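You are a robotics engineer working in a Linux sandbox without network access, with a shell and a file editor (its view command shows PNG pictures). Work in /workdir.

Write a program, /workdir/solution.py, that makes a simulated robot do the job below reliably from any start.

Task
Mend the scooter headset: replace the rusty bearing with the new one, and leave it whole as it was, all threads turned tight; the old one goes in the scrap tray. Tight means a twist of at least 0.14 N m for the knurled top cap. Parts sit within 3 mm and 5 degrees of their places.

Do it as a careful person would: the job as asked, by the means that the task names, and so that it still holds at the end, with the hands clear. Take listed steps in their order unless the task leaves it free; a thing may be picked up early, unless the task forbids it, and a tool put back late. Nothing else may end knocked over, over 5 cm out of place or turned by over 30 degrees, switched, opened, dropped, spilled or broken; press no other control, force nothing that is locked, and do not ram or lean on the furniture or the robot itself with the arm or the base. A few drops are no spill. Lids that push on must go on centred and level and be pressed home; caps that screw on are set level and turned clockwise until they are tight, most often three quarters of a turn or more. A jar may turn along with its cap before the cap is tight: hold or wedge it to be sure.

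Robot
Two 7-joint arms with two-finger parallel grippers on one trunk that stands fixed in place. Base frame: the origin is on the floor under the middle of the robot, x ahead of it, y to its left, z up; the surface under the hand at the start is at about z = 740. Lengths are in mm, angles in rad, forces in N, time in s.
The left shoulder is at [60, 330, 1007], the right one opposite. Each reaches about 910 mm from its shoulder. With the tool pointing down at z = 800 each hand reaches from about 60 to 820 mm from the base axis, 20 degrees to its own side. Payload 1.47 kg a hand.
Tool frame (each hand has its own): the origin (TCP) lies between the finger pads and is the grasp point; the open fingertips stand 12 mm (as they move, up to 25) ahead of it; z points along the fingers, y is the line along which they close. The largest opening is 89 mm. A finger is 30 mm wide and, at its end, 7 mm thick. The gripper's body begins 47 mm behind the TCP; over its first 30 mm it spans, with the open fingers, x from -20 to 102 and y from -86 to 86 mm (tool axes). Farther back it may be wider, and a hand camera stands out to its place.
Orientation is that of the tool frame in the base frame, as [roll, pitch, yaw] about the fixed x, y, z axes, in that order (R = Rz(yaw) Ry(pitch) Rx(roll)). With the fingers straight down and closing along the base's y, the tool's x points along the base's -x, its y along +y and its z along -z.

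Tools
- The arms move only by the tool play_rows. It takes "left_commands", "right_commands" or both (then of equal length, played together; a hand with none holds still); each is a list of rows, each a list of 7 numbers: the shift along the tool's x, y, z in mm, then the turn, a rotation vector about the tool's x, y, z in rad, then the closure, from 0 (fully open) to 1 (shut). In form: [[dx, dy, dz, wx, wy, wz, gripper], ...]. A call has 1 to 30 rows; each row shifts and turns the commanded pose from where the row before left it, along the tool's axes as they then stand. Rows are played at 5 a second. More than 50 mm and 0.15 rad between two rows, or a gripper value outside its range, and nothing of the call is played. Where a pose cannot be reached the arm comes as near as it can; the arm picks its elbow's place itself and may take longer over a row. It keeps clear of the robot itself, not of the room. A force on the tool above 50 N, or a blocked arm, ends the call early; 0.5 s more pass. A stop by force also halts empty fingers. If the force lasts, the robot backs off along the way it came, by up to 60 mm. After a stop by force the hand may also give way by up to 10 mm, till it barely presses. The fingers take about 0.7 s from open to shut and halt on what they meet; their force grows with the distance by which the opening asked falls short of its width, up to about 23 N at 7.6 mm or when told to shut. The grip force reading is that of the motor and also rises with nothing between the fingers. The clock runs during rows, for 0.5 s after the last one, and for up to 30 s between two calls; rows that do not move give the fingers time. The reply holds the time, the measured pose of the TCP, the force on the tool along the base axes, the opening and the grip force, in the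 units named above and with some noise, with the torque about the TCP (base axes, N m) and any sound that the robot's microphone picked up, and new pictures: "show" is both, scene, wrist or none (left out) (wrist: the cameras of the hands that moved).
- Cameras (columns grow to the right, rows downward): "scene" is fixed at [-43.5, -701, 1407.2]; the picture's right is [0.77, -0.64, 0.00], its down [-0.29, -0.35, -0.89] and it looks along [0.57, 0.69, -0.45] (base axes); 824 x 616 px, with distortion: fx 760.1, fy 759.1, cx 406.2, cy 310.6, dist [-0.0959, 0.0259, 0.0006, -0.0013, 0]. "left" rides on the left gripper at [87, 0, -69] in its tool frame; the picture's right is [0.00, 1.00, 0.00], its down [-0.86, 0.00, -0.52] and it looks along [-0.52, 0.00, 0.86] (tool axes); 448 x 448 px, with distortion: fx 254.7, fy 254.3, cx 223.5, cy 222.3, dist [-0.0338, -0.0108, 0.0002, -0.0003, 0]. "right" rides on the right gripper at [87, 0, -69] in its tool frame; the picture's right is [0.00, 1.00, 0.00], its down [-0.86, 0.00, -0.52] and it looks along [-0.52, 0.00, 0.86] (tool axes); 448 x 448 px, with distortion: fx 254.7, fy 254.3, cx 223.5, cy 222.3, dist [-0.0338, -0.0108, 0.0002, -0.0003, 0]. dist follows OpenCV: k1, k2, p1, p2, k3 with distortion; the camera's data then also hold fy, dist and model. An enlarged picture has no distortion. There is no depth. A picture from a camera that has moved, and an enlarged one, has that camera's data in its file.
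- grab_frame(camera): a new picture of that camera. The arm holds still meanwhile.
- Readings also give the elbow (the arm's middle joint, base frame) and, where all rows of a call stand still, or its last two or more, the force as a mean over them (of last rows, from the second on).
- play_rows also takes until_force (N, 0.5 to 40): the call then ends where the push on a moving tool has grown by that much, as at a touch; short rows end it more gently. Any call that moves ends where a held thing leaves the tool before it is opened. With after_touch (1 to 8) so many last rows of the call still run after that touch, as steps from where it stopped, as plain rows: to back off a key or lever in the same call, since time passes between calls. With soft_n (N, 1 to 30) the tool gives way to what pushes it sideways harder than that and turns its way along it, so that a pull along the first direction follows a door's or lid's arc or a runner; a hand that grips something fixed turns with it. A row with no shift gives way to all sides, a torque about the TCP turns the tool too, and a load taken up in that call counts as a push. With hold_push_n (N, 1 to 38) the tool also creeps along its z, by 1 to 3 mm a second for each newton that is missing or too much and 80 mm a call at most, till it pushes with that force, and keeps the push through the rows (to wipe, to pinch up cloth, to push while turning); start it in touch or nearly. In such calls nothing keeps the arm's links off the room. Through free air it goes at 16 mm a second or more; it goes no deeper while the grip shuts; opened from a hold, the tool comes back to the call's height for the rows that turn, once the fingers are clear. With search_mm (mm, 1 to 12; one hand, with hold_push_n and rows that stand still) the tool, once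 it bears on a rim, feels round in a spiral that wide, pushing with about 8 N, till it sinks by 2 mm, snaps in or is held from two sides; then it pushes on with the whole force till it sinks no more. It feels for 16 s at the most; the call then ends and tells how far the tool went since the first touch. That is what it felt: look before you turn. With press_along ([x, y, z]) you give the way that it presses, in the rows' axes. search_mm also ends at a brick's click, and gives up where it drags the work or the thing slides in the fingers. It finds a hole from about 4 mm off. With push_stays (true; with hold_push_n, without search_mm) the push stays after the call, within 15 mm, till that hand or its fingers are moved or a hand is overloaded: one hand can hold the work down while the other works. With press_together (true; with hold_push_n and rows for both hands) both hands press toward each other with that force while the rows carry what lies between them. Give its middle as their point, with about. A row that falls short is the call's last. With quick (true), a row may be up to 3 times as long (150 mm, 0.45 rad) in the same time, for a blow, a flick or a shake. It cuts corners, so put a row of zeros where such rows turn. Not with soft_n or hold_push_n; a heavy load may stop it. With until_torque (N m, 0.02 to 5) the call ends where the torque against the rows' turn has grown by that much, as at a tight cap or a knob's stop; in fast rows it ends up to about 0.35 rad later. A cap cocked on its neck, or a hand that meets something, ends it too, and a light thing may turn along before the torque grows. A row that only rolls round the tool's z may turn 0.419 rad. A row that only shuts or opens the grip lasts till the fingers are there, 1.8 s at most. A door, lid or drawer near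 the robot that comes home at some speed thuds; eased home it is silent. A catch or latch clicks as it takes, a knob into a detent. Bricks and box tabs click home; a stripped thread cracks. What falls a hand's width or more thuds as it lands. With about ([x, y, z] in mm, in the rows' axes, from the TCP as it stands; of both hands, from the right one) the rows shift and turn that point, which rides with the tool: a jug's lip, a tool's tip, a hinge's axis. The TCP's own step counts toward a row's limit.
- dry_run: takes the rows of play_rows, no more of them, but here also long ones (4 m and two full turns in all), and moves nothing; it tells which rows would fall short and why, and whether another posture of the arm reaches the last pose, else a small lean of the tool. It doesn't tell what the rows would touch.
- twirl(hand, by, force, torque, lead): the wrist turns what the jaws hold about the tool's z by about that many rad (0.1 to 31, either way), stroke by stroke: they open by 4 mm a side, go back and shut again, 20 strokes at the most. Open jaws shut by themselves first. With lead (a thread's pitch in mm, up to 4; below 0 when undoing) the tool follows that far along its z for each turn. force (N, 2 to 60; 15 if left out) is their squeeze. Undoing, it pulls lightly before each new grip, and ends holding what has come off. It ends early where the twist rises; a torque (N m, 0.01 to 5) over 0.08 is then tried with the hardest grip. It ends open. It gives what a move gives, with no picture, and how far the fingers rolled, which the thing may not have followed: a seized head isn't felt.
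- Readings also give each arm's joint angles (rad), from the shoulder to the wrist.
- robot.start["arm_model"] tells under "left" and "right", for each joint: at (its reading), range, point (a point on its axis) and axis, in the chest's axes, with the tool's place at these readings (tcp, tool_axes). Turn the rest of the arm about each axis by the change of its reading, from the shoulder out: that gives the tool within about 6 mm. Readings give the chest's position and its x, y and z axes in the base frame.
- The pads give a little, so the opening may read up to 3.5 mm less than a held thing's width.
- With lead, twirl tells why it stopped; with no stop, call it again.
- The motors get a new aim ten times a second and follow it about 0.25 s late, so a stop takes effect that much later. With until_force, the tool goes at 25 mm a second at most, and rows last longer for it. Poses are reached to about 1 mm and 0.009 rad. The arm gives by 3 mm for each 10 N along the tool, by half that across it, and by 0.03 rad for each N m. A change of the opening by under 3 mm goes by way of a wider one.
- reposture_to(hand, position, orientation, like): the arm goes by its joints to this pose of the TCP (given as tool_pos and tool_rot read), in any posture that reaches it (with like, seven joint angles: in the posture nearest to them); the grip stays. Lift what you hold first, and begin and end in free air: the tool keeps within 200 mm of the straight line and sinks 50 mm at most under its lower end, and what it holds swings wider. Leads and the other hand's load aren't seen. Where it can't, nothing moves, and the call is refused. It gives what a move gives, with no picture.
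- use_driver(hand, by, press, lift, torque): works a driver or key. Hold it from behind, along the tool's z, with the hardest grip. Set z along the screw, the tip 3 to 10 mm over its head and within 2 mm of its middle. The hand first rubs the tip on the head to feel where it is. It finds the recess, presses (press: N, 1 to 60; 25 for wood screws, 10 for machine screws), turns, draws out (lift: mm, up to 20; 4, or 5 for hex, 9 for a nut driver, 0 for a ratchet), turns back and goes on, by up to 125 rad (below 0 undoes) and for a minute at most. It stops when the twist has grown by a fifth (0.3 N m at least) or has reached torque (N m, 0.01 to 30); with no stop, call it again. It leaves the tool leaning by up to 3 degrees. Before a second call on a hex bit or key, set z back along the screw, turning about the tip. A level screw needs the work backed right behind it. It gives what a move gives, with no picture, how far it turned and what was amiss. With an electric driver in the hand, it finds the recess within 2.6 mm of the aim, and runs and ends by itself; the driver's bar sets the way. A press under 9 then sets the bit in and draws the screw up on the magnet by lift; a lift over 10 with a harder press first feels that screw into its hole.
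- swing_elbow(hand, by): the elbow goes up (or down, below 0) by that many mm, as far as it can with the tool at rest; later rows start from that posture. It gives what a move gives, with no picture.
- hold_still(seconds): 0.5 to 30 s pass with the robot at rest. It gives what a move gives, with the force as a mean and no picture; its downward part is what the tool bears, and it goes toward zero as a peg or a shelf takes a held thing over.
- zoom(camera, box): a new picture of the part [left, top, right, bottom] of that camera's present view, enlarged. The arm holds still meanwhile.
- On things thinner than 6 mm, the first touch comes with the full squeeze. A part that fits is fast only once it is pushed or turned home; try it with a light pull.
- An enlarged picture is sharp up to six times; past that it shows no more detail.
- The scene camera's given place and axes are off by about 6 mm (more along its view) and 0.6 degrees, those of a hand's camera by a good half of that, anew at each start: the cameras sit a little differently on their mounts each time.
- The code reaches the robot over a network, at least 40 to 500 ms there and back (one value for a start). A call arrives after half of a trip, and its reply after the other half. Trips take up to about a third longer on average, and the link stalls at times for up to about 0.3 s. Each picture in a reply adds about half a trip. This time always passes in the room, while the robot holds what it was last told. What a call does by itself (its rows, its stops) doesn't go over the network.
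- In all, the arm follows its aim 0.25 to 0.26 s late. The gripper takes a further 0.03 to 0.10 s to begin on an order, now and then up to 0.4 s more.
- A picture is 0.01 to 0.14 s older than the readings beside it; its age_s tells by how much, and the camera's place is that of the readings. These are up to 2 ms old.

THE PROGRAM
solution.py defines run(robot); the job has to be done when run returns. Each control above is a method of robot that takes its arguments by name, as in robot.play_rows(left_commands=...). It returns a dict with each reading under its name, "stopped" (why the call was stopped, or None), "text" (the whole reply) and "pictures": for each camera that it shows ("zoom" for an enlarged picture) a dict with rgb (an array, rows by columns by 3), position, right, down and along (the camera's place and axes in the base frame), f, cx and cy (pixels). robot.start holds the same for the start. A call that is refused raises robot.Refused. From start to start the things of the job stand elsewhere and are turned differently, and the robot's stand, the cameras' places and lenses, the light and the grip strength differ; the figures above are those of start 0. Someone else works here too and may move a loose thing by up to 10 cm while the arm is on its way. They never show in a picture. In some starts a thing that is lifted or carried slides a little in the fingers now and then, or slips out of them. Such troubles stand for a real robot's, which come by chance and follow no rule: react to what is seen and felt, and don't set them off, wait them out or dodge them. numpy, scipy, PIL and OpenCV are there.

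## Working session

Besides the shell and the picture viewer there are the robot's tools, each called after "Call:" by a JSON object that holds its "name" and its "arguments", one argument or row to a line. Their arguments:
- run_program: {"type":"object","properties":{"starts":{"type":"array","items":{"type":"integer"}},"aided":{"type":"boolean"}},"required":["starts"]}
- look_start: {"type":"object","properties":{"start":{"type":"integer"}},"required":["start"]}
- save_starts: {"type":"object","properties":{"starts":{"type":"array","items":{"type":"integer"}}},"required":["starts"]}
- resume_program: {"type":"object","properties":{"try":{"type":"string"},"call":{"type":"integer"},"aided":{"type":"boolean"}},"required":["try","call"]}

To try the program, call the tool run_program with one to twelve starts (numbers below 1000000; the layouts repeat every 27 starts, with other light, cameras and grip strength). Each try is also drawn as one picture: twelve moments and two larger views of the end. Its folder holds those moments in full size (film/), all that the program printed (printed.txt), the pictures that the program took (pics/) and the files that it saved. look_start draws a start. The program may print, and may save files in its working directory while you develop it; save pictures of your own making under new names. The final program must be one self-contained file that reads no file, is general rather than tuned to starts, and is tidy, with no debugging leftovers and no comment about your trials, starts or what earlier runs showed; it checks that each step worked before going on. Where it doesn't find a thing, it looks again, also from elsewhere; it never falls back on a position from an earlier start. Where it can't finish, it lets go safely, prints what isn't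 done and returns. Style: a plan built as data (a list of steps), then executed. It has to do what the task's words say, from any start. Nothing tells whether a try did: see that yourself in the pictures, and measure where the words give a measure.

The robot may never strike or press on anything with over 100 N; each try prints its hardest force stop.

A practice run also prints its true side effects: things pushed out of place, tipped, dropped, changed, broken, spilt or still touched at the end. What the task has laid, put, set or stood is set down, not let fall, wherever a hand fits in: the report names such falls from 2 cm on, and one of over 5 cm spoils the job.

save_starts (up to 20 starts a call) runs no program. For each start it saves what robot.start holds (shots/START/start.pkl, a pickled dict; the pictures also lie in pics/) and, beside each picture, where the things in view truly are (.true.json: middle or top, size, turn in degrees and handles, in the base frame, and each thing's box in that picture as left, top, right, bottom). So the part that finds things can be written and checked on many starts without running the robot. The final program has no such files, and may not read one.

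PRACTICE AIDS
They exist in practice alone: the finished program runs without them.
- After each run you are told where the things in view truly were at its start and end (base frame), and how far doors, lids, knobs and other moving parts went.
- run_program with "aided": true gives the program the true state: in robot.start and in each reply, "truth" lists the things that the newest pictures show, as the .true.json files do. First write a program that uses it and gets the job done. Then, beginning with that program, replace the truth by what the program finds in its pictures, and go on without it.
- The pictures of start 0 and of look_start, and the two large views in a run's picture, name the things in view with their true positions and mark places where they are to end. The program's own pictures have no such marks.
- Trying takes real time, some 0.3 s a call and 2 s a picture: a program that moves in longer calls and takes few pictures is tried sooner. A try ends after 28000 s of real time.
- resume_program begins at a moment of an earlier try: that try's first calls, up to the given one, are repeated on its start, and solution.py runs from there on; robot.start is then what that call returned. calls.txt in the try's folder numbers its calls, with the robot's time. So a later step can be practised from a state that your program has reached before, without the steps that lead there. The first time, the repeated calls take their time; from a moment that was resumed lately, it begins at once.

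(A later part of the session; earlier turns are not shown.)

```bash
cd /workdir; sed -n 860,1290p main.py
```

```text
    def post(self, top, radius):
        side, back, height = self.local(top)
        return (side, side), (back, back), (-BOARD_THICK, height), radius

    def fixtures(self, low=False):
        """The blocks that the hand must never touch; the board is one of them if the hand is to go beside it."""
        headset = self.post(self.seat(CAP) if CAP in self.stack else self.top, 20)
        board = (BOARD_SIDES, BOARD_ENDS, (-BOARD_THICK, 0), 0)
        return block_table([*SCOOTER, *OUT_OF_BOUNDS, headset, *[board] * low])

    def clutter(self, but=None):
        """The blocks of the small things on the board."""
        blocks = [] if self.stand is None else [self.post(self.stand, 18)]
        if self.tray is not None:
            blocks += [self.post(point, 2) for ends in zip(self.tray, np.roll(self.tray, 1, axis=0))
                       for point in np.linspace(*ends, 12, endpoint=False)]
        for part, rest in self.lying.items():
            if part is not but:
                level = abs(rest.axis[2]) > 0.9
                top = rest.middle + (part.body / 2 if level else 20) * UP
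                blocks.append(self.post(top, part.hold.width / 2 if level else 26))
                if rest.lugs is not None:
                    blocks.append(self.post(top + 24 * at_height(rest.lugs, 0), 12))
        return block_table(blocks)

    def blocks(self, but=None):
        return np.vstack([self.fixtures(), self.clutter(but)])

    def room(self, balls, blocks):
        """The least room between the balls and the blocks."""
        centres = self.local(balls[:, :3])[:, None]
        gaps = np.maximum(np.maximum(blocks[:, :3] - centres, centres - blocks[:, 3:6]), 0)
        sideways = np.maximum(np.hypot(gaps[..., 0], gaps[..., 1]) - blocks[:, 6], 0)
        return (np.hypot(sideways, gaps[..., 2]) - balls[:, 3:]).min(initial=1000)

    def room_at(self, point, but=None):
        """How far the nearest thing on the board is from that place."""
        return self.room(np.array([[*at_height(point, self.board + 2), 0]]), self.blocks(but))

    def bay(self):
        """The free place near the headset over which parts go up and down."""
        def cost(back):
            spot = self.spot(ROW - 10, back, 60)
            crowding = 200 if self.in_tray(spot) else 2 * max(0, 55 - self.room_at(spot))
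            return 0.15 * abs(back) + crowding + strain(Place(RING, spot, self.front))

        return self.spot(ROW - 10, min(range(-120, 300, 20), key=cost), 50)


# ---------------------------------------------------------------- the job

# way_in: the last, straight stretch to the place
Option = namedtuple('Option', 'cost place way_in note', defaults=(np.zeros(3), None))


class Job:
    def __init__(self, robot):
        self.robot = robot
        self.hand = Hand(robot)
        self.arm = Arm(robot.start)
        self.bench = None
        self.trail = deque(maxlen=3)          # the last ways that the hand went
        self.offset = None        # from the pinch to the held part's top centre, in the tool's frame
        self.lean = None          # the lean at which the held part is upright

    # ------------------------------------------------------------ finding ways

    def clearance(self, places, blocks):
        """The least room that the hand and its load have at these places."""
        balls = [hand_balls(place) for place in places]
        if self.hand.load:
            balls += [[[*place.point, 25]] for place in places]
        return self.bench.room(np.vstack(balls), blocks)

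    def arm_follows(self, places, blocks):
        """Whether the arm gets through the places, clear of the blocks and of the robot itself."""
        hand, bench = self.hand, self.bench
        balls = self.arm.forearm(hand.joints, path([hand.place(places[0].hold), *places], 30))
        if balls is None or underside(balls) < min(bench.board + 3, underside(balls[:FOREARM_BALLS]) - 1):
            return False
        needed = min(10, bench.room(balls[:FOREARM_BALLS], blocks) - 3)
        return bench.room(balls, blocks) >= needed and hand.can_move(*places)

    def route(self, place, way_in=np.zeros(3)):
        """A clear way to where the way in to the place begins: up, across and down, as low as can be; or None.

        Wide turns are made high up, where the wrist is well bent, and with the tool upright if need be.
        """
        start, end = self.hand.place(place.hold), place.moved(-way_in)
        blocks, top = self.bench.blocks(), self.bench.top[2]
        needed = np.clip(self.clearance([end], blocks) - 1, 0, 8)
        low = max(start.point[2], end.point[2])
        least = max(low, top + 20) if abs(end.heading - start.heading) > WIDE_TURN else low
        heights = [z for z in sorted([low + 20, low + 50, low + 110, top + 20, top + 60, top + 100]) if z > least]
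        heights = [least] + [z for z in heights if z <= top + 100]
        plain = [[start.at_height(z), end.at_height(z), end] for z in heights]
        upright = [[start.moved(25 * UP), start.leaning(20).at_height(z), end.leaning(20).at_height(z),
                    end.moved(25 * UP), end] for z in heights if z > low + 60]
        leans_back = min(start.hold.lean, end.hold.lean) < -5 and least > low
        for way in upright + plain if leans_back else plain + upright:
            if self.clearance([way[0], *path(way, 15)], blocks) >= needed and self.arm_follows([*way, place], blocks):
                return way
        return None

    def go(self, way):
        """Follows a way; behind the scooter, where little is known, ready to stop at a touch."""
        hand = self.hand
        self.trail.append([hand.place(way[0].hold), *way])
        side, _, height = self.bench.local(way[-1].point)
        if side > -40 or height > BOARD_DROP:
            hand.move(*way)
        elif hand.move(*way, until_force=10):
            hand.barred.append(way[-1])
            raise Mishap('the hand met something behind the scooter')

    def travel(self, place):
        way = self.route(place)
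        if way is None and self.ease_arm(always=True):
            way = self.route(place)
        if way is None:
            raise Mishap('there is no clear way for the hand')
        self.go(way)

    def ease_arm(self, always=False):
        """Puts the empty arm back in an easy posture if it has wound itself up; True if it did.

        Where no way leads up into free air, the hand first goes back the way it came.
        """
        hand, bench = self.hand, self.bench
        if hand.load or not (always or hand.wound_up):
            return False
        free_air, blocks = Place(RING, bench.spot(110, 40, BOARD_DROP + 110), bench.front), bench.blocks()
        while True:
            overhead = hand.place(RING).at_height(free_air.point[2])
            way = self.route(free_air) or self.route(overhead) or self.route(overhead.leaning(20))
            if way:
                hand.move(*way)
                hand.unwind(free_air)
                self.trail.clear()
                return True
            if not self.trail:
                return False
            back = self.trail.pop()[::-1]
            if self.clearance(path([hand.place(back[0].hold), *back], 15), blocks) < 0 or not hand.can_move(*back):
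                return False
            hand.move(*back)

    def drawback(self, option, fixtures, clutter):
        """The cost of an option with that of straining the arm and of crowding things; infinite if it can't be."""
        bench, place = self.bench, option.place
        cost = strain(place)
        if cost > 250 or underside(hand_balls(place)[FINGER_BALLS:]) < bench.board + 2:
            return math.inf
        if any(place.resembles(other, 90) for other in self.hand.barred):
            cost += 1000
        sweep = np.vstack([hand_balls(place.moved(-share * option.way_in)) for share in (0, 0.2, 0.5, 1)])
        shut = hand_balls(place._replace(hold=place.hold._replace(play=0)))
        room = bench.room(sweep, fixtures[bool(bench.ground(place.point) < bench.board)])
        spare = bench.room(np.vstack([sweep, shut]), clutter)
        if room < 1 or spare < -4:
            return math.inf
        return option.cost + cost + 6 * max(0, 10 - min(room, spare)) + 100 * max(0, 1 - spare)

    def go_to_best(self, options, but=None):
        """Goes to where the way in of the best option begins, of those that are clear and in reach; tells which."""
        fixtures, clutter = [self.bench.fixtures(low) for low in (False, True)], self.bench.clutter(but)
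        rated, barred = [(self.drawback(option, fixtures, clutter), option) for option in options], []
        for cost, option in sorted(rated, key=lambda entry: entry[0]):
            if cost == math.inf or len(barred) > 40:
                break
            if not any(option.place.resembles(other.place, 50) and np.allclose(option.way_in, other.way_in, atol=15)
                       for other in barred):
                way = self.route(option.place, option.way_in)
                if way:
                    self.go(way)
                    return option
                barred.append(option)
        return None

    # ------------------------------------------------------------ looking round

    def rest_left_arm(self):
        self.hand.state = self.robot.reposture_to(hand='left', **LEFT_REST)
        if np.linalg.norm(np.subtract(self.hand.state['left_tool_pos'], LEFT_REST['position'])) > 30:
            raise Mishap('the left arm is not out of the way')

    def find_headset(self):
        hand, rays = self.hand, []
        lookouts = [Place(RING, np.array(point, float), 90) for point in LOOKOUTS]
        hand.unwind(lookouts[0])
        for lookout in lookouts:
            hand.move(lookout)
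            ray = clamp_ray(hand.look())
            if ray is None:
                continue
            clamps = [point for point, gap in (crossing(ray, other) for other in rays) if gap < 15]
            if clamps:
                break
            rays.append(ray)
        else:
            raise Mishap('the headset is not to be seen')
        guess = clamps[0] + (CAP.seat + CLAMP.height / 2 - 5) * UP
        hand.move(Place(RING, guess + 65 * UP, 90))
        view = hand.look_at(guess, 130)
        for rough in spots(view, CAP, guess, 35):
            top, share = fit_circles(view, rough, CAP.edges, 5, 24)
            if share > 0.3:
                break
        else:
            raise Mishap('the top cap is not to be seen')
        self.bench = Bench(top - CAP.seat * UP)
        self.calibrate(CAP)
        self.bench.rear = self.clamp_heading()

    def cap_heading(self, turn):
        return bearing_of(self.bench.top - SHOULDER) + turn

    def calibrate(self, part):
        """Looks at the topmost part from all sides, to learn its place and the camera's seat."""
        hand, bench, pictures = self.hand, self.bench, []
        mount, centre = hand.mount, bench.seat(part)
        self.ease_arm()
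        self.travel(Place(RING, centre + 30 * UP, bench.front))
        for hold, heading in ((RING, bench.front), (CAP.hold, self.cap_heading(50)), (CAP.hold, self.cap_heading(-50)),
                              (RING, self.cap_heading(-55)), (CAP.hold, self.cap_heading(0))):
            hand.move(Place(hold, centre + (22 if hold is RING else 16) * UP, heading))
            pictures.append(hand.look_at(centre, 85).picture)
        for span, depth in ((9, 10), (2, 4), (1, 2)):
            views = [View(picture, mount) for picture in pictures]
            fits = [fit_circles(view, centre, part.edges, span, depth) for view in views]
            mount, centre, miss = solve_mount(views, [fit[0] for fit in fits])
        if miss > 0.9 or min(fit[1] for fit in fits) < 0.25:
            raise Mishap(f'the views of the {part.name} do not agree')
        hand.mount, bench.top = mount, centre - part.seat * UP

    def clamp_heading(self):
        bench = self.bench
        self.travel(Place(RING, bench.top + 40 * UP, bench.front))
        return lug_heading(self.hand.look_at(bench.seat(CLAMP), 90), bench.seat(CLAMP))

    def find_tray(self):
        bench = self.bench
        for side, back in ((110, 60), (130, -70), (130, 250), (20, 130), (-70, 250)):
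            self.travel(Place(RING, bench.spot(side, back, BOARD_DROP + 60), bench.front))
            corners = tray_corners(self.hand.look(), bench.spot(70, 0, TRAY_RIM), 450)
            if corners is not None:
                bench.tray = corners
                return
        raise Mishap('the scrap tray is not to be seen')

    def inspect(self, target, size, rises):
        """A picture of target from one of those heights, from straight above if that can be; or None."""
        bench, options = self.bench, []
        hold, scooter = corner_hold(self.hand.opening, 45, 0), block_table(SCOOTER)
        sides, slants, turns = (0, 60, -60, 130, -130, 220), (0, 0.3, 0.8), (0, -30, -60, -90, 30)
        for rise, side, slant, turn in product(rises, sides, slants, turns):
            if slant == 0 and (side or size > 150):
                continue
            heading = bench.front + turn
            away = side * bench.frame[0] - slant * (rise + EYE_HEIGHT) * unit(heading)
            place = Place(hold, target + rise * UP + away, heading)
            position, axes = place.pose
            sight = position + axes @ self.hand.eye - target
            if abs(sight @ axes[:, 1]) < 0.65 * abs(sight @ axes @ self.hand.eye_axes[:, 2]):
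                line = np.array([[*(target + share * sight), 0] for share in np.arange(0.15, 1, 0.07)])
                hidden = 0 if size > 150 or target[2] > bench.top[2] else max(0, 24 - bench.room(line, scooter))
                options.append(Option(0.4 * rise + 0.5 * abs(side) + 90 * slant + 0.3 * abs(turn) + 15 * hidden, place))
        if self.go_to_best(options) or (self.ease_arm() and self.go_to_best(options)):
            return self.hand.look_at(target, size)
        return None

    def strays(self, view, part, spot):
        """The places in a wide picture where the part might stand on its rim."""
        fingers = view.pixels(hand_balls(self.hand.place(Hold(OPEN, 0, 0, 0)))[:FINGER_BALLS, :3])
        return [place for place in patches(view, part, spot + part.hold.width / 2 * UP, 230)
                if np.linalg.norm(fingers - view.pixels(place), axis=1).min() > 0.15 * view.focal[0]
                and self.bench.ground(place) >= self.bench.board and self.bench.room_at(place, part) > 0]

    def likely_places(self, part):
        """Yields where the part was last, then whatever looks like it from there outward, then what might be it."""
        bench, doubtful = self.bench, []
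        tried = [rest.middle for other, rest in bench.lying.items() if other is not part and part is CAP]
        sweep = [bench.spot(side, back) for side in (ROW, -110) for back in range(-530, 700, 240)]
        last = bench.lying[part].middle if part in bench.lying else bench.spot(ROW, 0)
        sweep.sort(key=lambda spot: apart(spot, last))
        if part in bench.lying:
            if not bench.at_headset(last) or self.on_top(part, self.look_at_headset(part)):
                yield last
            sweep.insert(0, at_height(last, bench.board))
        for spot in sweep:
            view = self.inspect(spot, 340, (170, 260, 350))
            if view is None:
                continue
            guesses = list(filter(bench.in_bounds, spots(view, part, spot + min(part.height, 22) * UP, 230)))[:3]
            for perch in bench.perches(part):
                guesses += spots(view, part, perch + part.height * UP, 22)
            for guess in guesses:
                if all(apart(guess, other) > 20 for other in tried):
                    tried.append(guess)
                    yield guess
            if part is not CLAMP:
                doubtful += [place for place in self.strays(view, part, spot)
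                             if all(apart(place, other) > 20 for other in doubtful)]
        yield from sorted(doubtful, key=lambda place: apart(place, last))[:10]
        if part in bench.fallen and self.on_top(part, self.look_at_headset(part)):
            yield bench.top

    def locate(self, part, shunned=()):
        """Finds out where and how a loose part lies, passing over the shunned places."""
        bench = self.bench
        self.ease_arm()
        self.hand.set_opening(OPEN)
        for guess in self.likely_places(part):
            for _ in range(3):
                ground = bench.footing(part, guess)
                view = self.inspect(at_height(guess, ground + part.height), 100, (40, 100, 180, 270))
                rest = view and make_out(view, part, at_height(guess, ground + part.height), ground,
                                         may_be_over=part in bench.fallen)
                if rest is None or any(apart(rest.middle, place) < 20 for place in shunned):
                    break
                if apart(rest.middle, guess) < 9 and bench.footing(part, rest.middle) == ground:
                    bench.lying[part] = rest
                    return rest
                guess = rest.middle
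        if part in bench.fallen:
            self.note_loss(part, bench.top)
        raise Mishap(f'the {part.name} is not to be found')

    def find_new_bearing(self):
        self.bench.stand = self.locate(NEW).middle - NEW.body / 2 * UP

    def sight_steerer(self, view):
        """Follows the steerer's top, as the scooter gives a little in its chocks."""
        for span in (4, 14):
            top, share = fit_circles(view, self.bench.top, STEERER_EDGES, span, 0)
            if share > 0.55:
                self.bench.top = at_height(top, self.bench.top[2])
                return

    def look_at_headset(self, part):
        """A picture of the steerer's top and of the part's seat."""
        bench = self.bench
        if part is CAP:
            self.travel(Place(RING, bench.seat(CAP) + 30 * UP, bench.front))
            return self.hand.look_at(bench.seat(CAP), 85)
        self.travel(Place(RING, bench.top + 50 * unit(bench.rear) + 30 * UP, bench.front))
        view = self.hand.look_at((bench.seat(part) + bench.top) / 2, 90)
        self.sight_steerer(view)
        return view

    def bare_clamp(self, view):
        """The share of the fitted clamp's top that the picture shows."""
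        return view.sample(view.likeness(ANY_ORANGE), (self.bench.seat(CLAMP) + 17.5 * AROUND)[None]).mean()

    def ring_share(self, part, view, rise):
        """The share of a ring's near side that the picture shows that far above its seat."""
        near_side = unit(self.bench.rear + np.arange(-60, 61, 5.0))
        face = np.linspace(part.band[0] + 0.7, part.band[1] - 0.7, 4)[:, None, None] * near_side
        return view.sample(view.likeness(part.colour), self.bench.seat(part) + rise * UP + face).mean()

    def seated(self, part, view):
        """Whether the picture shows the part at its seat."""
        if part is not CAP:
            return self.ring_share(part, view, 0) > 0.4
        top, share = fit_circles(view, self.bench.seat(CAP), CAP.edges, 4, 8)
        return share > 0.3 and apart(top, self.bench.top) < 3 and self.bare_clamp(view) < 0.2

    def threaded(self, part, view):
        """Whether the picture shows the part at its seat or hanging on the steerer above it."""
        rises = np.arange(4, 2 - part.seat, 4)
        return self.seated(part, view) or any(self.ring_share(part, view, rise) > 0.65 for rise in rises)

    def on_top(self, part, view):
        """Whether the picture shows the part lying on top of the headset."""
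        top = self.bench.top
        if part is CAP:
            return self.bare_clamp(view) < 0.85
        return fit_circles(view, top, STEERER_EDGES, 4, 0)[1] < 0.6 or spots(view, part, top + part.height / 2 * UP, 15)

    def see_in_hand(self, part):
        """Measures how the part sits in the fingers."""
        hand = self.hand
        now = hand.place(part.hold)
        view = hand.look_at(now.point + part.grip * UP, 85)
        top, share = fit_circles(view, now.point + part.grip * UP, part.edges, 6, 8)
        if share < 0.3:
            raise Mishap(f'the {part.name} does not sit right in the fingers')
        self.offset, self.lean = (top - now.point) @ hand.axes, part.hold.lean
        if part is CLAMP:
            foot, share = fit_circles(view, top - CLAMP.height * UP, BORE_EDGE, 7, 0)
            if share > 0.45:
                self.lean = now.hold.lean - math.degrees(math.atan2((foot - top) @ unit(now.heading), CLAMP.height))
        return view

    def held_top(self, part):
        return self.hand.point(part.hold) + self.hand.axes @ self.offset

    def holding_at(self, part, top, heading):
        """The place that has the held part upright, with its top centre at top."""
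        place = Place(part.hold, top, heading).leaning(self.lean)
        return place.moved(-place.axes @ self.offset)

    # ------------------------------------------------------------ loose parts

    def grip(self, part, rest, heading, lean, play):
        """The place at which to take a loose part with that heading and lean."""
        across = unit(heading + 90)
        lugs = 0 if rest.lugs is None else abs(rest.lugs @ across)
        lugs_out = max(0, (CLAMP.hold.width / 2 + LUGS) * lugs + 10 * math.sqrt(max(0, 1 - lugs ** 2)) - 20.3)
        ends = min(1, abs(rest.axis @ across))
        width = part.hold.width * math.sqrt(1 - ends ** 2) + part.body * ends + lugs_out
        point = rest.middle + (lugs_out and lugs_out / 2 * np.sign(rest.lugs @ across)) * across
        if abs(rest.axis[2]) > 0.9:
            depth = part.grip if rest.axis[2] > 0 or part is CLAMP else part.body - 1.2
            if part is CAP and rest.axis[2] > 0 and not rest.sure:
                depth = part.height - 4
            return Place(corner_hold(width, lean, play), point + (part.body / 2 - depth) * UP, heading)
        height = max(point[2] - 5, self.bench.footing(part, point) + 2 + 15 * math.sin(math.radians(abs(lean))))
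        return Place(Hold(width, lean, 0, play), at_height(point, height), heading)

    def grips(self, part, rest, failed):
        """The ways to take a loose part. The note is the lean at which to lay it down again, if it must be.

        The best takes it as the headset needs it, the next best tilts it upright, and the rest only move it.
        """
        tilt = angle_between(rest.axis, UP)
        level = abs(rest.axis[2]) > 0.9
        along = rest.lugs if level else rest.axis
        for turn, lean, play in product(range(0, 360, 10 if along is None else 30), LEANS, (18, 10)):
            heading = in_wrist_range(turn if along is None else bearing_of(along) + turn)
            place = self.grip(part, rest, heading, lean, play)
```

```bash
cd /workdir; sed -n 1290,1720p main.py
```

```text
            place = self.grip(part, rest, heading, lean, play)
            square = along is None or turn % 180 == 0
            sense = -np.sign(lean + 0.1) if level else np.sign(rest.axis @ unit(heading))
            after = lean + sense * min(tilt, 90 if part is CLAMP else TOPPLE)
            if rest.sure and lean == part.hold.lean and (along is None or turn == 180):
                cost, after = 0, None
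            elif tilt > 20 and square and LEAN_LIMITS[0] <= after <= LEAN_LIMITS[1]:
                cost = 150 + 0.3 * abs(after - 20)
            else:
                cost, after = 400 + 0.5 * abs(lean - 20) + (0 if square else 40 if turn % 90 == 0 else 150), lean
            cost += 0.3 * abs(heading - self.bench.front) + 5 * (18 - play)
            cost += 250 * sum(place.resembles(other, 15) for other in failed)
            yield Option(cost, place, -35 * UP, after)
            if lean >= 45:
                yield Option(cost + 40, place, 80 * place.axes[:, 2], after)

    def laying_heading(self, part, rest, place, lean):
        """The heading at which a part that was taken at that place comes to lie handily at that lean."""
        turn = Place(place.hold, place.point, 0).leaning(lean).axes @ place.axes.T
        if abs((turn @ rest.axis)[2]) < (0.85 if lean == place.hold.lean else 0.2):
            return self.bench.front + (100 - bearing_of(turn @ rest.axis)) % 180 - 100
        if part is CLAMP:
            return in_wrist_range(self.bench.rear - bearing_of(turn @ rest.lugs))
        return place.heading

    def close_on(self, part, place, slack=0):
        """Comes to the place with the open fingers round the part and takes hold of it, if it can."""
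        hand = self.hand
        if hand.move(place, step=10, until_force=7):
            return False
        hand.trim(place)
        return hand.grasp(part, place.hold, slack)

    def pick_up(self, part):
        """Takes a loose part; if it lies awkwardly, lays it down in a better way until it can be taken well."""
        hand, bench, failed, shunned = self.hand, self.bench, [], []
        for _ in range(12):
            rest = self.locate(part, shunned)
            option = self.go_to_best(self.grips(part, rest, failed), but=part)
            if option is None and self.ease_arm(always=True):
                option = self.go_to_best(self.grips(part, rest, failed), but=part)
            if option is None or sum(apart(rest.middle, place.point) < 15 for place in failed) > 3:
                shunned.append(rest.middle)
                continue
            hand.open_for(option.place.hold)
            if not self.close_on(part, option.place, slack=0 if option.note is None else 15):
                failed.append(option.place)
                bench.fallen.add(part)
                hand.open_for(option.place.hold)
                hand.move(option.place.moved(-option.way_in), step=15)
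                continue
            del bench.lying[part]
            if hand.shift(-option.way_in, step=5, until_force=12):
                raise Mishap(f'the {part.name} is caught on something')
            if option.note is None:
                return
            self.lay_down(option.note, self.laying_heading(part, rest, option.place, option.note))
        raise Mishap(f'the {part.name} cannot be taken up')

    def berths(self, lean, heading, distance):
        """The ways to lay the held part on a free spot, about that distance from the bay."""
        bench, part, bay = self.bench, self.hand.load, self.bench.bay()
        wanted = part.hold.width / 2 + (35 if part in (CAP, CLAMP) else 20)
        for side, back in product((ROW, ROW - 35, ROW + 35), range(-280, 470, 20)):
            spot = bench.spot(side, back)
            room = bench.room_at(spot)
            if room < wanted - 12 or bench.in_tray(spot) or (distance and apart(spot, bay) < 65):
                continue
            cost = (abs(side - ROW) + 0.15 * abs(apart(spot, bay) - distance) + 4 * max(0, wanted - room)
                    + strain(Place(part.hold, spot, bench.front)))
            for turn in (0, -25, 25, -50, 50, -90, 90, -130, 130, 180):
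                place = Place(self.hand.hold._replace(lean=lean, play=18), spot, in_wrist_range(heading + turn))
                balls = hand_balls(place)
                lowest = min(underside(balls[:FINGER_BALLS]) - 0.5, underside(balls[FINGER_BALLS:]) - 3)
                rise = bench.board - lowest
                yield Option(cost + 0.015 * turn ** 2, place.moved(rise * UP), (rise - 50) * UP)

    def lay_down(self, lean, heading, distance=0):
        """Lowers the held part on a free spot, at that lean and heading if that can be, and lets go."""
        hand, bench, part = self.hand, self.bench, self.hand.load
        now = hand.place(hand.hold)
        option = (self.go_to_best(self.berths(lean, heading, distance))
                  or self.go_to_best(self.berths(now.hold.lean, now.heading, 0)))
        if option is None and now.point[2] > bench.board + 100:
            raise Mishap(f'there is no room for the {part.name}')
        hand.move(option.place if option else now.at_height(bench.ground(now.point)), step=3, until_force=2.5)
        bench.lying[part] = Rest(hand.point(hand.hold))
        hand.set_opening(hand.opening + 18)
        hand.shift(45 * UP, step=15)

    def carry_down(self):
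        """Takes the held part from over the headset down into the bay."""
        hand, bench = self.hand, self.bench
        if hand.point(hand.hold)[2] > bench.board + 200:
            self.travel(Place(hand.hold, bench.bay(), bench.front))

    def put_aside(self, part):
        """Takes the part off and lays it in the row; the first go farthest, so that none is carried over another."""
        bench = self.bench
        self.take(part)
        self.carry_down()
        self.lay_down(part.hold.lean, bench.front, 40 * len(bench.stack) + 30)
        self.locate(part)

    def scrap(self, part):
        hand, bench = self.hand, self.bench
        if part in bench.lying and bench.in_tray(self.locate(part).middle, 15):
            self.find_tray()
            if bench.in_tray(bench.lying[part].middle, 15):
                return
        self.take(part)
        for _ in range(4):
            middle = at_height(bench.tray.mean(0), bench.ground(bench.tray.mean(0)) + part.height)
            option = self.go_to_best(
                Option(0.3 * abs(heading - bench.front),
                       Place(part.hold._replace(play=12), middle - part.grip * UP, heading), -80 * UP)
                for heading in range(-140, 215, 10))
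            corners = option and tray_corners(hand.look(), bench.tray.mean(0), 200)
            if corners is None:
                self.find_tray()
                continue
            bench.tray = corners
            if apart(corners.mean(0), middle) < 12:
                break
        else:
            raise Mishap('the scrap tray cannot be made out')
        middle, heading = at_height(bench.tray.mean(0), middle[2]), option.place.heading
        self.see_in_hand(part)
        hand.move(self.holding_at(part, middle + 30 * UP, heading))
        touched = hand.move(self.holding_at(part, middle - 7 * UP, heading), step=3, until_force=2.5)
        if not touched or self.held_top(part)[2] > middle[2] + 12:
            hand.shift(45 * UP)
            raise Mishap(f'the {part.name} did not come to stand in the tray')
        bench.lying[part] = Rest(middle - part.body / 2 * UP)
        hand.open_for(option.place.hold)
        hand.shift(85 * UP, step=15)
        corners = tray_corners(hand.look(), bench.tray.mean(0), 200)
        if corners is None:
            self.find_tray()
        else:
            bench.tray = corners
        seen = fit_circles(hand.look_at(middle, 100), middle, part.edges, 8, 4)[1] > 0.3
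        if not (seen and bench.in_tray(middle)) and not bench.in_tray(self.locate(part).middle):
            raise Mishap(f'the {part.name} is not in the tray')

    # ------------------------------------------------------------ the stack

    def take(self, part):
        """Gets the part into the hand from wherever it is."""
        if part not in self.bench.stack:
            self.pick_up(part)
            self.see_in_hand(part)
        elif part is CAP:
            self.unscrew_cap()
        else:
            self.pull_off(part)

    def lift_off(self, part, hold):
        """Draws the held part up off the steerer; False if it sticks."""
        hand, bench = self.hand, self.bench
        height = max(bench.top[2] + part.height - part.grip + 12, hand.point(hold)[2])
        clear = Place(hold, at_height(bench.top, height), hand.heading)
        for _ in range(5):
            if not hand.move(clear, step=5, until_force=8):
                if part in bench.stack:
                    bench.stack.remove(part)
                return True
            if hand.force[2] < -20:
                break
        return False

    def pull_off(self, part):
        hand, bench = self.hand, self.bench
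        self.ease_arm()
        heading = in_wrist_range(self.clamp_heading() + 180) if part is CLAMP else bench.front
        hand.open_for(part.hold)
        if not self.threaded(part, self.look_at_headset(part)):
            hand.lost = part
            raise Mishap(f'the {part.name} is not on the steerer')
        self.travel(Place(part.hold, bench.top + 25 * UP, heading))
        hanging = np.arange(10, 10 - part.seat, 10) if part in bench.fallen else ()
        for rise in (0, 0.8, -0.8, *hanging):
            if self.close_on(part, Place(part.hold, bench.seat(part) + (rise - part.grip) * UP, heading)):
                break
            hand.open_for(part.hold)
        else:
            if part in bench.fallen:
                bench.note_loose(part, bench.top)
            raise Mishap(f'the fingers did not close on the {part.name}')
        if not self.lift_off(part, part.hold):
            raise Mishap(f'the {part.name} sticks on the steerer')

    def thread_on(self, part, heading):
        """Lowers the held part over the steerer, or the cap into it, till it is seated."""
        hand, bench = self.hand, self.bench
        for _ in range(3):
            hand.move(self.holding_at(part, bench.top + (part.height + 6) * UP, heading))
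            view = self.see_in_hand(part)
            if part is not CAP:
                self.sight_steerer(view)
            if part is CLAMP:
                heading = hand.heading + wrap(bench.rear - lug_heading(view, self.held_top(part)))
            mouth = bench.top + part.height * UP
            place = self.holding_at(part, mouth + 3 * UP, heading)
            hand.move(place)
            hand.trim(place, 0.5)
            entry = 4 if part is CAP else 10
            hand.move(self.holding_at(part, mouth - (entry + 5) * UP, heading), step=2, until_force=3.5)
            if self.held_top(part)[2] < mouth[2] - entry:
                break
        else:
            raise Mishap(f'the {part.name} does not go on')
        if part is CAP:
            return
        for _ in range(6):
            hand.move(self.holding_at(part, bench.seat(part) - 3 * UP, heading), step=4, until_force=6)
            if self.held_top(part)[2] < bench.seat(part)[2] + 1.8 or hand.force[2] > 12:
                break
        if self.held_top(part)[2] > bench.seat(part)[2] + 4.5:
            raise Mishap(f'the {part.name} does not go down to its seat')

    def bring(self, part, heading):
        """Takes the part and puts it on the steerer, still held."""
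        hand, bench = self.hand, self.bench
        self.take(part)
        if hand.point(part.hold)[2] > bench.board + 200:
            self.see_in_hand(part)
        elif abs(hand.heading - bench.front) < WIDE_TURN:
            self.travel(Place(part.hold, bench.bay(), bench.front))
        self.travel(Place(part.hold, at_height(bench.top, bench.carry_height(part)), heading))
        self.thread_on(part, heading)
        bench.stack.append(part)

    def leave_headset(self, hold):
        """Opens the fingers and rises clear of the steerer."""
        hand, bench = self.hand, self.bench
        hand.open_for(hold)
        hand.shift(max(bench.carry_height(PURPLE) + 4 - hand.point(hold)[2], 1) * UP, step=20)

    def fit(self, part):
        self.bring(part, self.bench.front)
        self.leave_headset(part.hold)
        if not self.seated(part, self.look_at_headset(part)):
            raise Mishap(f'the {part.name} is not seen at its seat')
        if part is CLAMP and abs(wrap(self.clamp_heading() - self.bench.rear)) > 3.2:
            raise Mishap('the bar clamp is not in line with the scooter')

    # ------------------------------------------------------------ the cap

    def turn_cap(self, height, end, **limit):
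        """Turns about the steerer to that heading, following the thread from that height."""
        hand = self.hand
        start = Place(CAP.hold, at_height(self.bench.top, height), hand.heading)
        rise = THREAD_PITCH * (end - start.heading) / 360
        way = path([start, start.moved(rise * UP)._replace(heading=end)], 40)
        return hand.follow([place.pose for place in way], **limit)

    def regrip_cap(self, height, heading):
        hand = self.hand
        hand.open_for(CAP.hold)
        place = Place(CAP.hold, at_height(self.bench.top, height), heading)
        hand.move(place.moved(UP), place)
        hand.trim(place, 1.2)
        if not hand.grasp(CAP, CAP.hold):
            raise Mishap('the fingers did not close on the top cap')

    def come_round_cap(self):
        hand, bench = self.hand, self.bench
        self.ease_arm()
        hand.open_for(CAP.hold)
        self.travel(Place(CAP.hold, bench.seat(CAP) + 16 * UP, self.cap_heading(0)))
        round_cap = Place(CAP.hold, bench.seat(CAP) - (CAP.grip - 1) * UP, self.cap_heading(0))
        if hand.move(round_cap, step=10, until_force=8):
            raise Mishap('something is in the way of the fingers at the top cap')

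    def unscrew_cap(self):
        hand, bench = self.hand, self.bench
        lowest = bench.seat(CAP)[2] - CAP.grip
        self.come_round_cap()
        for stroke in range(30):
            self.regrip_cap(lowest + min(stroke * THREAD_PITCH * STROKE / 360, 4.5), self.cap_heading(-STROKE / 2))
            self.turn_cap(hand.point(CAP.hold)[2], self.cap_heading(STROKE / 2))
            if not hand.shift(20 * UP, step=2, until_force=5 + max(0, hand.force[2])):
                bench.stack.remove(CAP)
                return
        raise Mishap('the top cap does not come off')

    def screw_on_cap(self):
        hand, bench = self.hand, self.bench
        start, end = self.cap_heading(STROKE / 2), self.cap_heading(-STROKE / 2)
        lowest = bench.seat(CAP)[2] - CAP.grip
        if CAP in bench.stack:
            self.come_round_cap()
            self.regrip_cap(lowest + 2, start)
        else:
            self.bring(CAP, start)
            bench.strokes = 0
        height = hand.point(CAP.hold)[2] - 0.5
        for _ in range(24):
            if self.turn_cap(height, end, until_torque=0.12) and bench.strokes:
                break
            bench.strokes += 1
            height = max(height - THREAD_PITCH * STROKE / 360, lowest)
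            self.regrip_cap(height, start)
        else:
            raise Mishap('the top cap does not get tight')
        if bench.strokes * STROKE < LEAST_TURN:
            self.leave_headset(CAP.hold)
            self.put_aside(CAP)
            raise Mishap('the top cap jammed before it was down')
        self.regrip_cap(lowest, start)
        slack = hand.steady_twist()
        for _ in range(15):
            self.turn_cap(lowest, hand.heading - 3)
            if hand.twist - slack > 2.2 * TIGHT:
                break
        twist = hand.steady_twist() - slack
        hand.open_for(CAP.hold)
        hand.move(Place(CAP.hold, at_height(bench.top, lowest + 1), self.cap_heading(0)))
        self.leave_headset(CAP.hold)
        if twist < 1.3 * TIGHT:
            raise Mishap('the top cap is not tight')

    def check_headset(self):
        bench = self.bench
        if abs(wrap(self.clamp_heading() - bench.rear)) > 4.5:
            raise Mishap('the bar clamp has turned')
        top, share = fit_circles(self.hand.look_at(bench.seat(CAP), 85), bench.seat(CAP), CAP.edges, 3, 8)
        if share < 0.3 or top[2] > bench.seat(CAP)[2] + 5:
            raise Mishap('the top cap does not sit down on the clamp')

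    # ------------------------------------------------------------ after a mishap

    def recover(self):
        """Gets the hand empty and clear of the work, and notes where the part in hand has ended."""
        hand, bench = self.hand, self.bench
        if bench is None:
            return
        hand.play(hand.still(3))
        part, point = hand.load or hand.lost, hand.point(hand.hold)
        at_headset = bench.at_headset(point)
        on_steerer = at_headset and abs(hand.opening - STEERER_WIDTH) < 2 and point[2] < bench.top[2] + 1
        if hand.lost:
            bench.fallen.add(part)
            if hand.closure == 1 and hand.opening > 4 and not on_steerer:
                hand.load, hand.load_width, hand.lost = part, hand.opening, None
        if hand.load and (not at_headset or self.lift_off(part, hand.hold)):
            self.carry_down()
            self.lay_down(hand.hold.lean, bench.front)
            return
        hand.lost = part
        if at_headset:
            self.leave_headset(corner_hold(COVER.hold.width, hand.hold.lean))
        else:
            hand.set_opening(max(hand.opening, hand.hold.width + hand.hold.play))
            if point[2] < bench.top[2]:
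                hand.shift(30 * UP, step=5, until_force=10)
        if part:
            self.note_loss(part, point)

    def note_loss(self, part, point):
        """Looks whether a part that left the fingers at that point is on the headset."""
        bench = self.bench
        self.hand.lost = None
        bench.note_loose(part, bench.bay() if bench.at_headset(point) else point)
        view = self.look_at_headset(part)
        if self.threaded(part, view):
            bench.stack.append(part)
            del bench.lying[part]
        elif self.on_top(part, view):
            bench.note_loose(part, bench.top)

    def let_go(self):
        """The last resort: lowers what the hand holds till it touches something, and opens."""
        hand = self.hand
        if hand.load:
            hand.move(hand.place(hand.hold).at_height(self.bench.board - BOARD_THICK), step=4, until_force=3)
        hand.set_opening(OPEN)

    def withdraw(self):
        self.travel(Place(RING, self.bench.spot(130, 120, BOARD_DROP + 130), self.bench.front))
        self.hand.set_opening(OPEN)


# ---------------------------------------------------------------- the plan

Step = namedtuple('Step', 'words action things', defaults=((),))
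UPPER_RINGS = (CLAMP, PURPLE, GOLD, COVER, BLUE)
PLAN = [
    Step('move the left arm out of the way', Job.rest_left_arm),
    Step('find the headset', Job.find_headset),
    Step('find the scrap tray', Job.find_tray),
    Step('find the new bearing', Job.find_new_bearing),
    Step('unscrew the top cap and put it aside', Job.put_aside, (CAP,)),
    Step('measure the open headset', Job.calibrate, (CLAMP,)),
    *[Step(f'take off the {part.name}', Job.put_aside, (part,)) for part in UPPER_RINGS],
    Step('put the rusty bearing in the scrap tray', Job.scrap, (OLD,)),
    *[Step(f'fit the {part.name}', Job.fit, (part,)) for part in (NEW, *reversed(UPPER_RINGS))],
    Step('screw the top cap on tight', Job.screw_on_cap),
    Step('check the headset', Job.check_headset),
    Step('take the hand away', Job.withdraw),
]
TRIES = 6


def carry_out(job, step, after_mishap=False):
    """Tries the step until it works; tells the last trouble if it never does."""
    last = None
    for _ in range(TRIES):
        try:
            if after_mishap:
                job.recover()
            step.action(job, *step.things)
            return None
        except (Mishap, job.robot.Refused) as trouble:
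            after_mishap, last = True, trouble
    return last


def run(robot):
    job = Job(robot)
    for number, step in enumerate(PLAN):
        trouble = carry_out(job, step)
        if trouble:
            if job.bench and carry_out(job, PLAN[-1], after_mishap=True):
                carry_out(job, Step('let go', Job.let_go))
            print(f'Stopped because {trouble}. Not done:', '; '.join(left.words for left in PLAN[number:-1]))
            return
    print('The headset is mended.')
```

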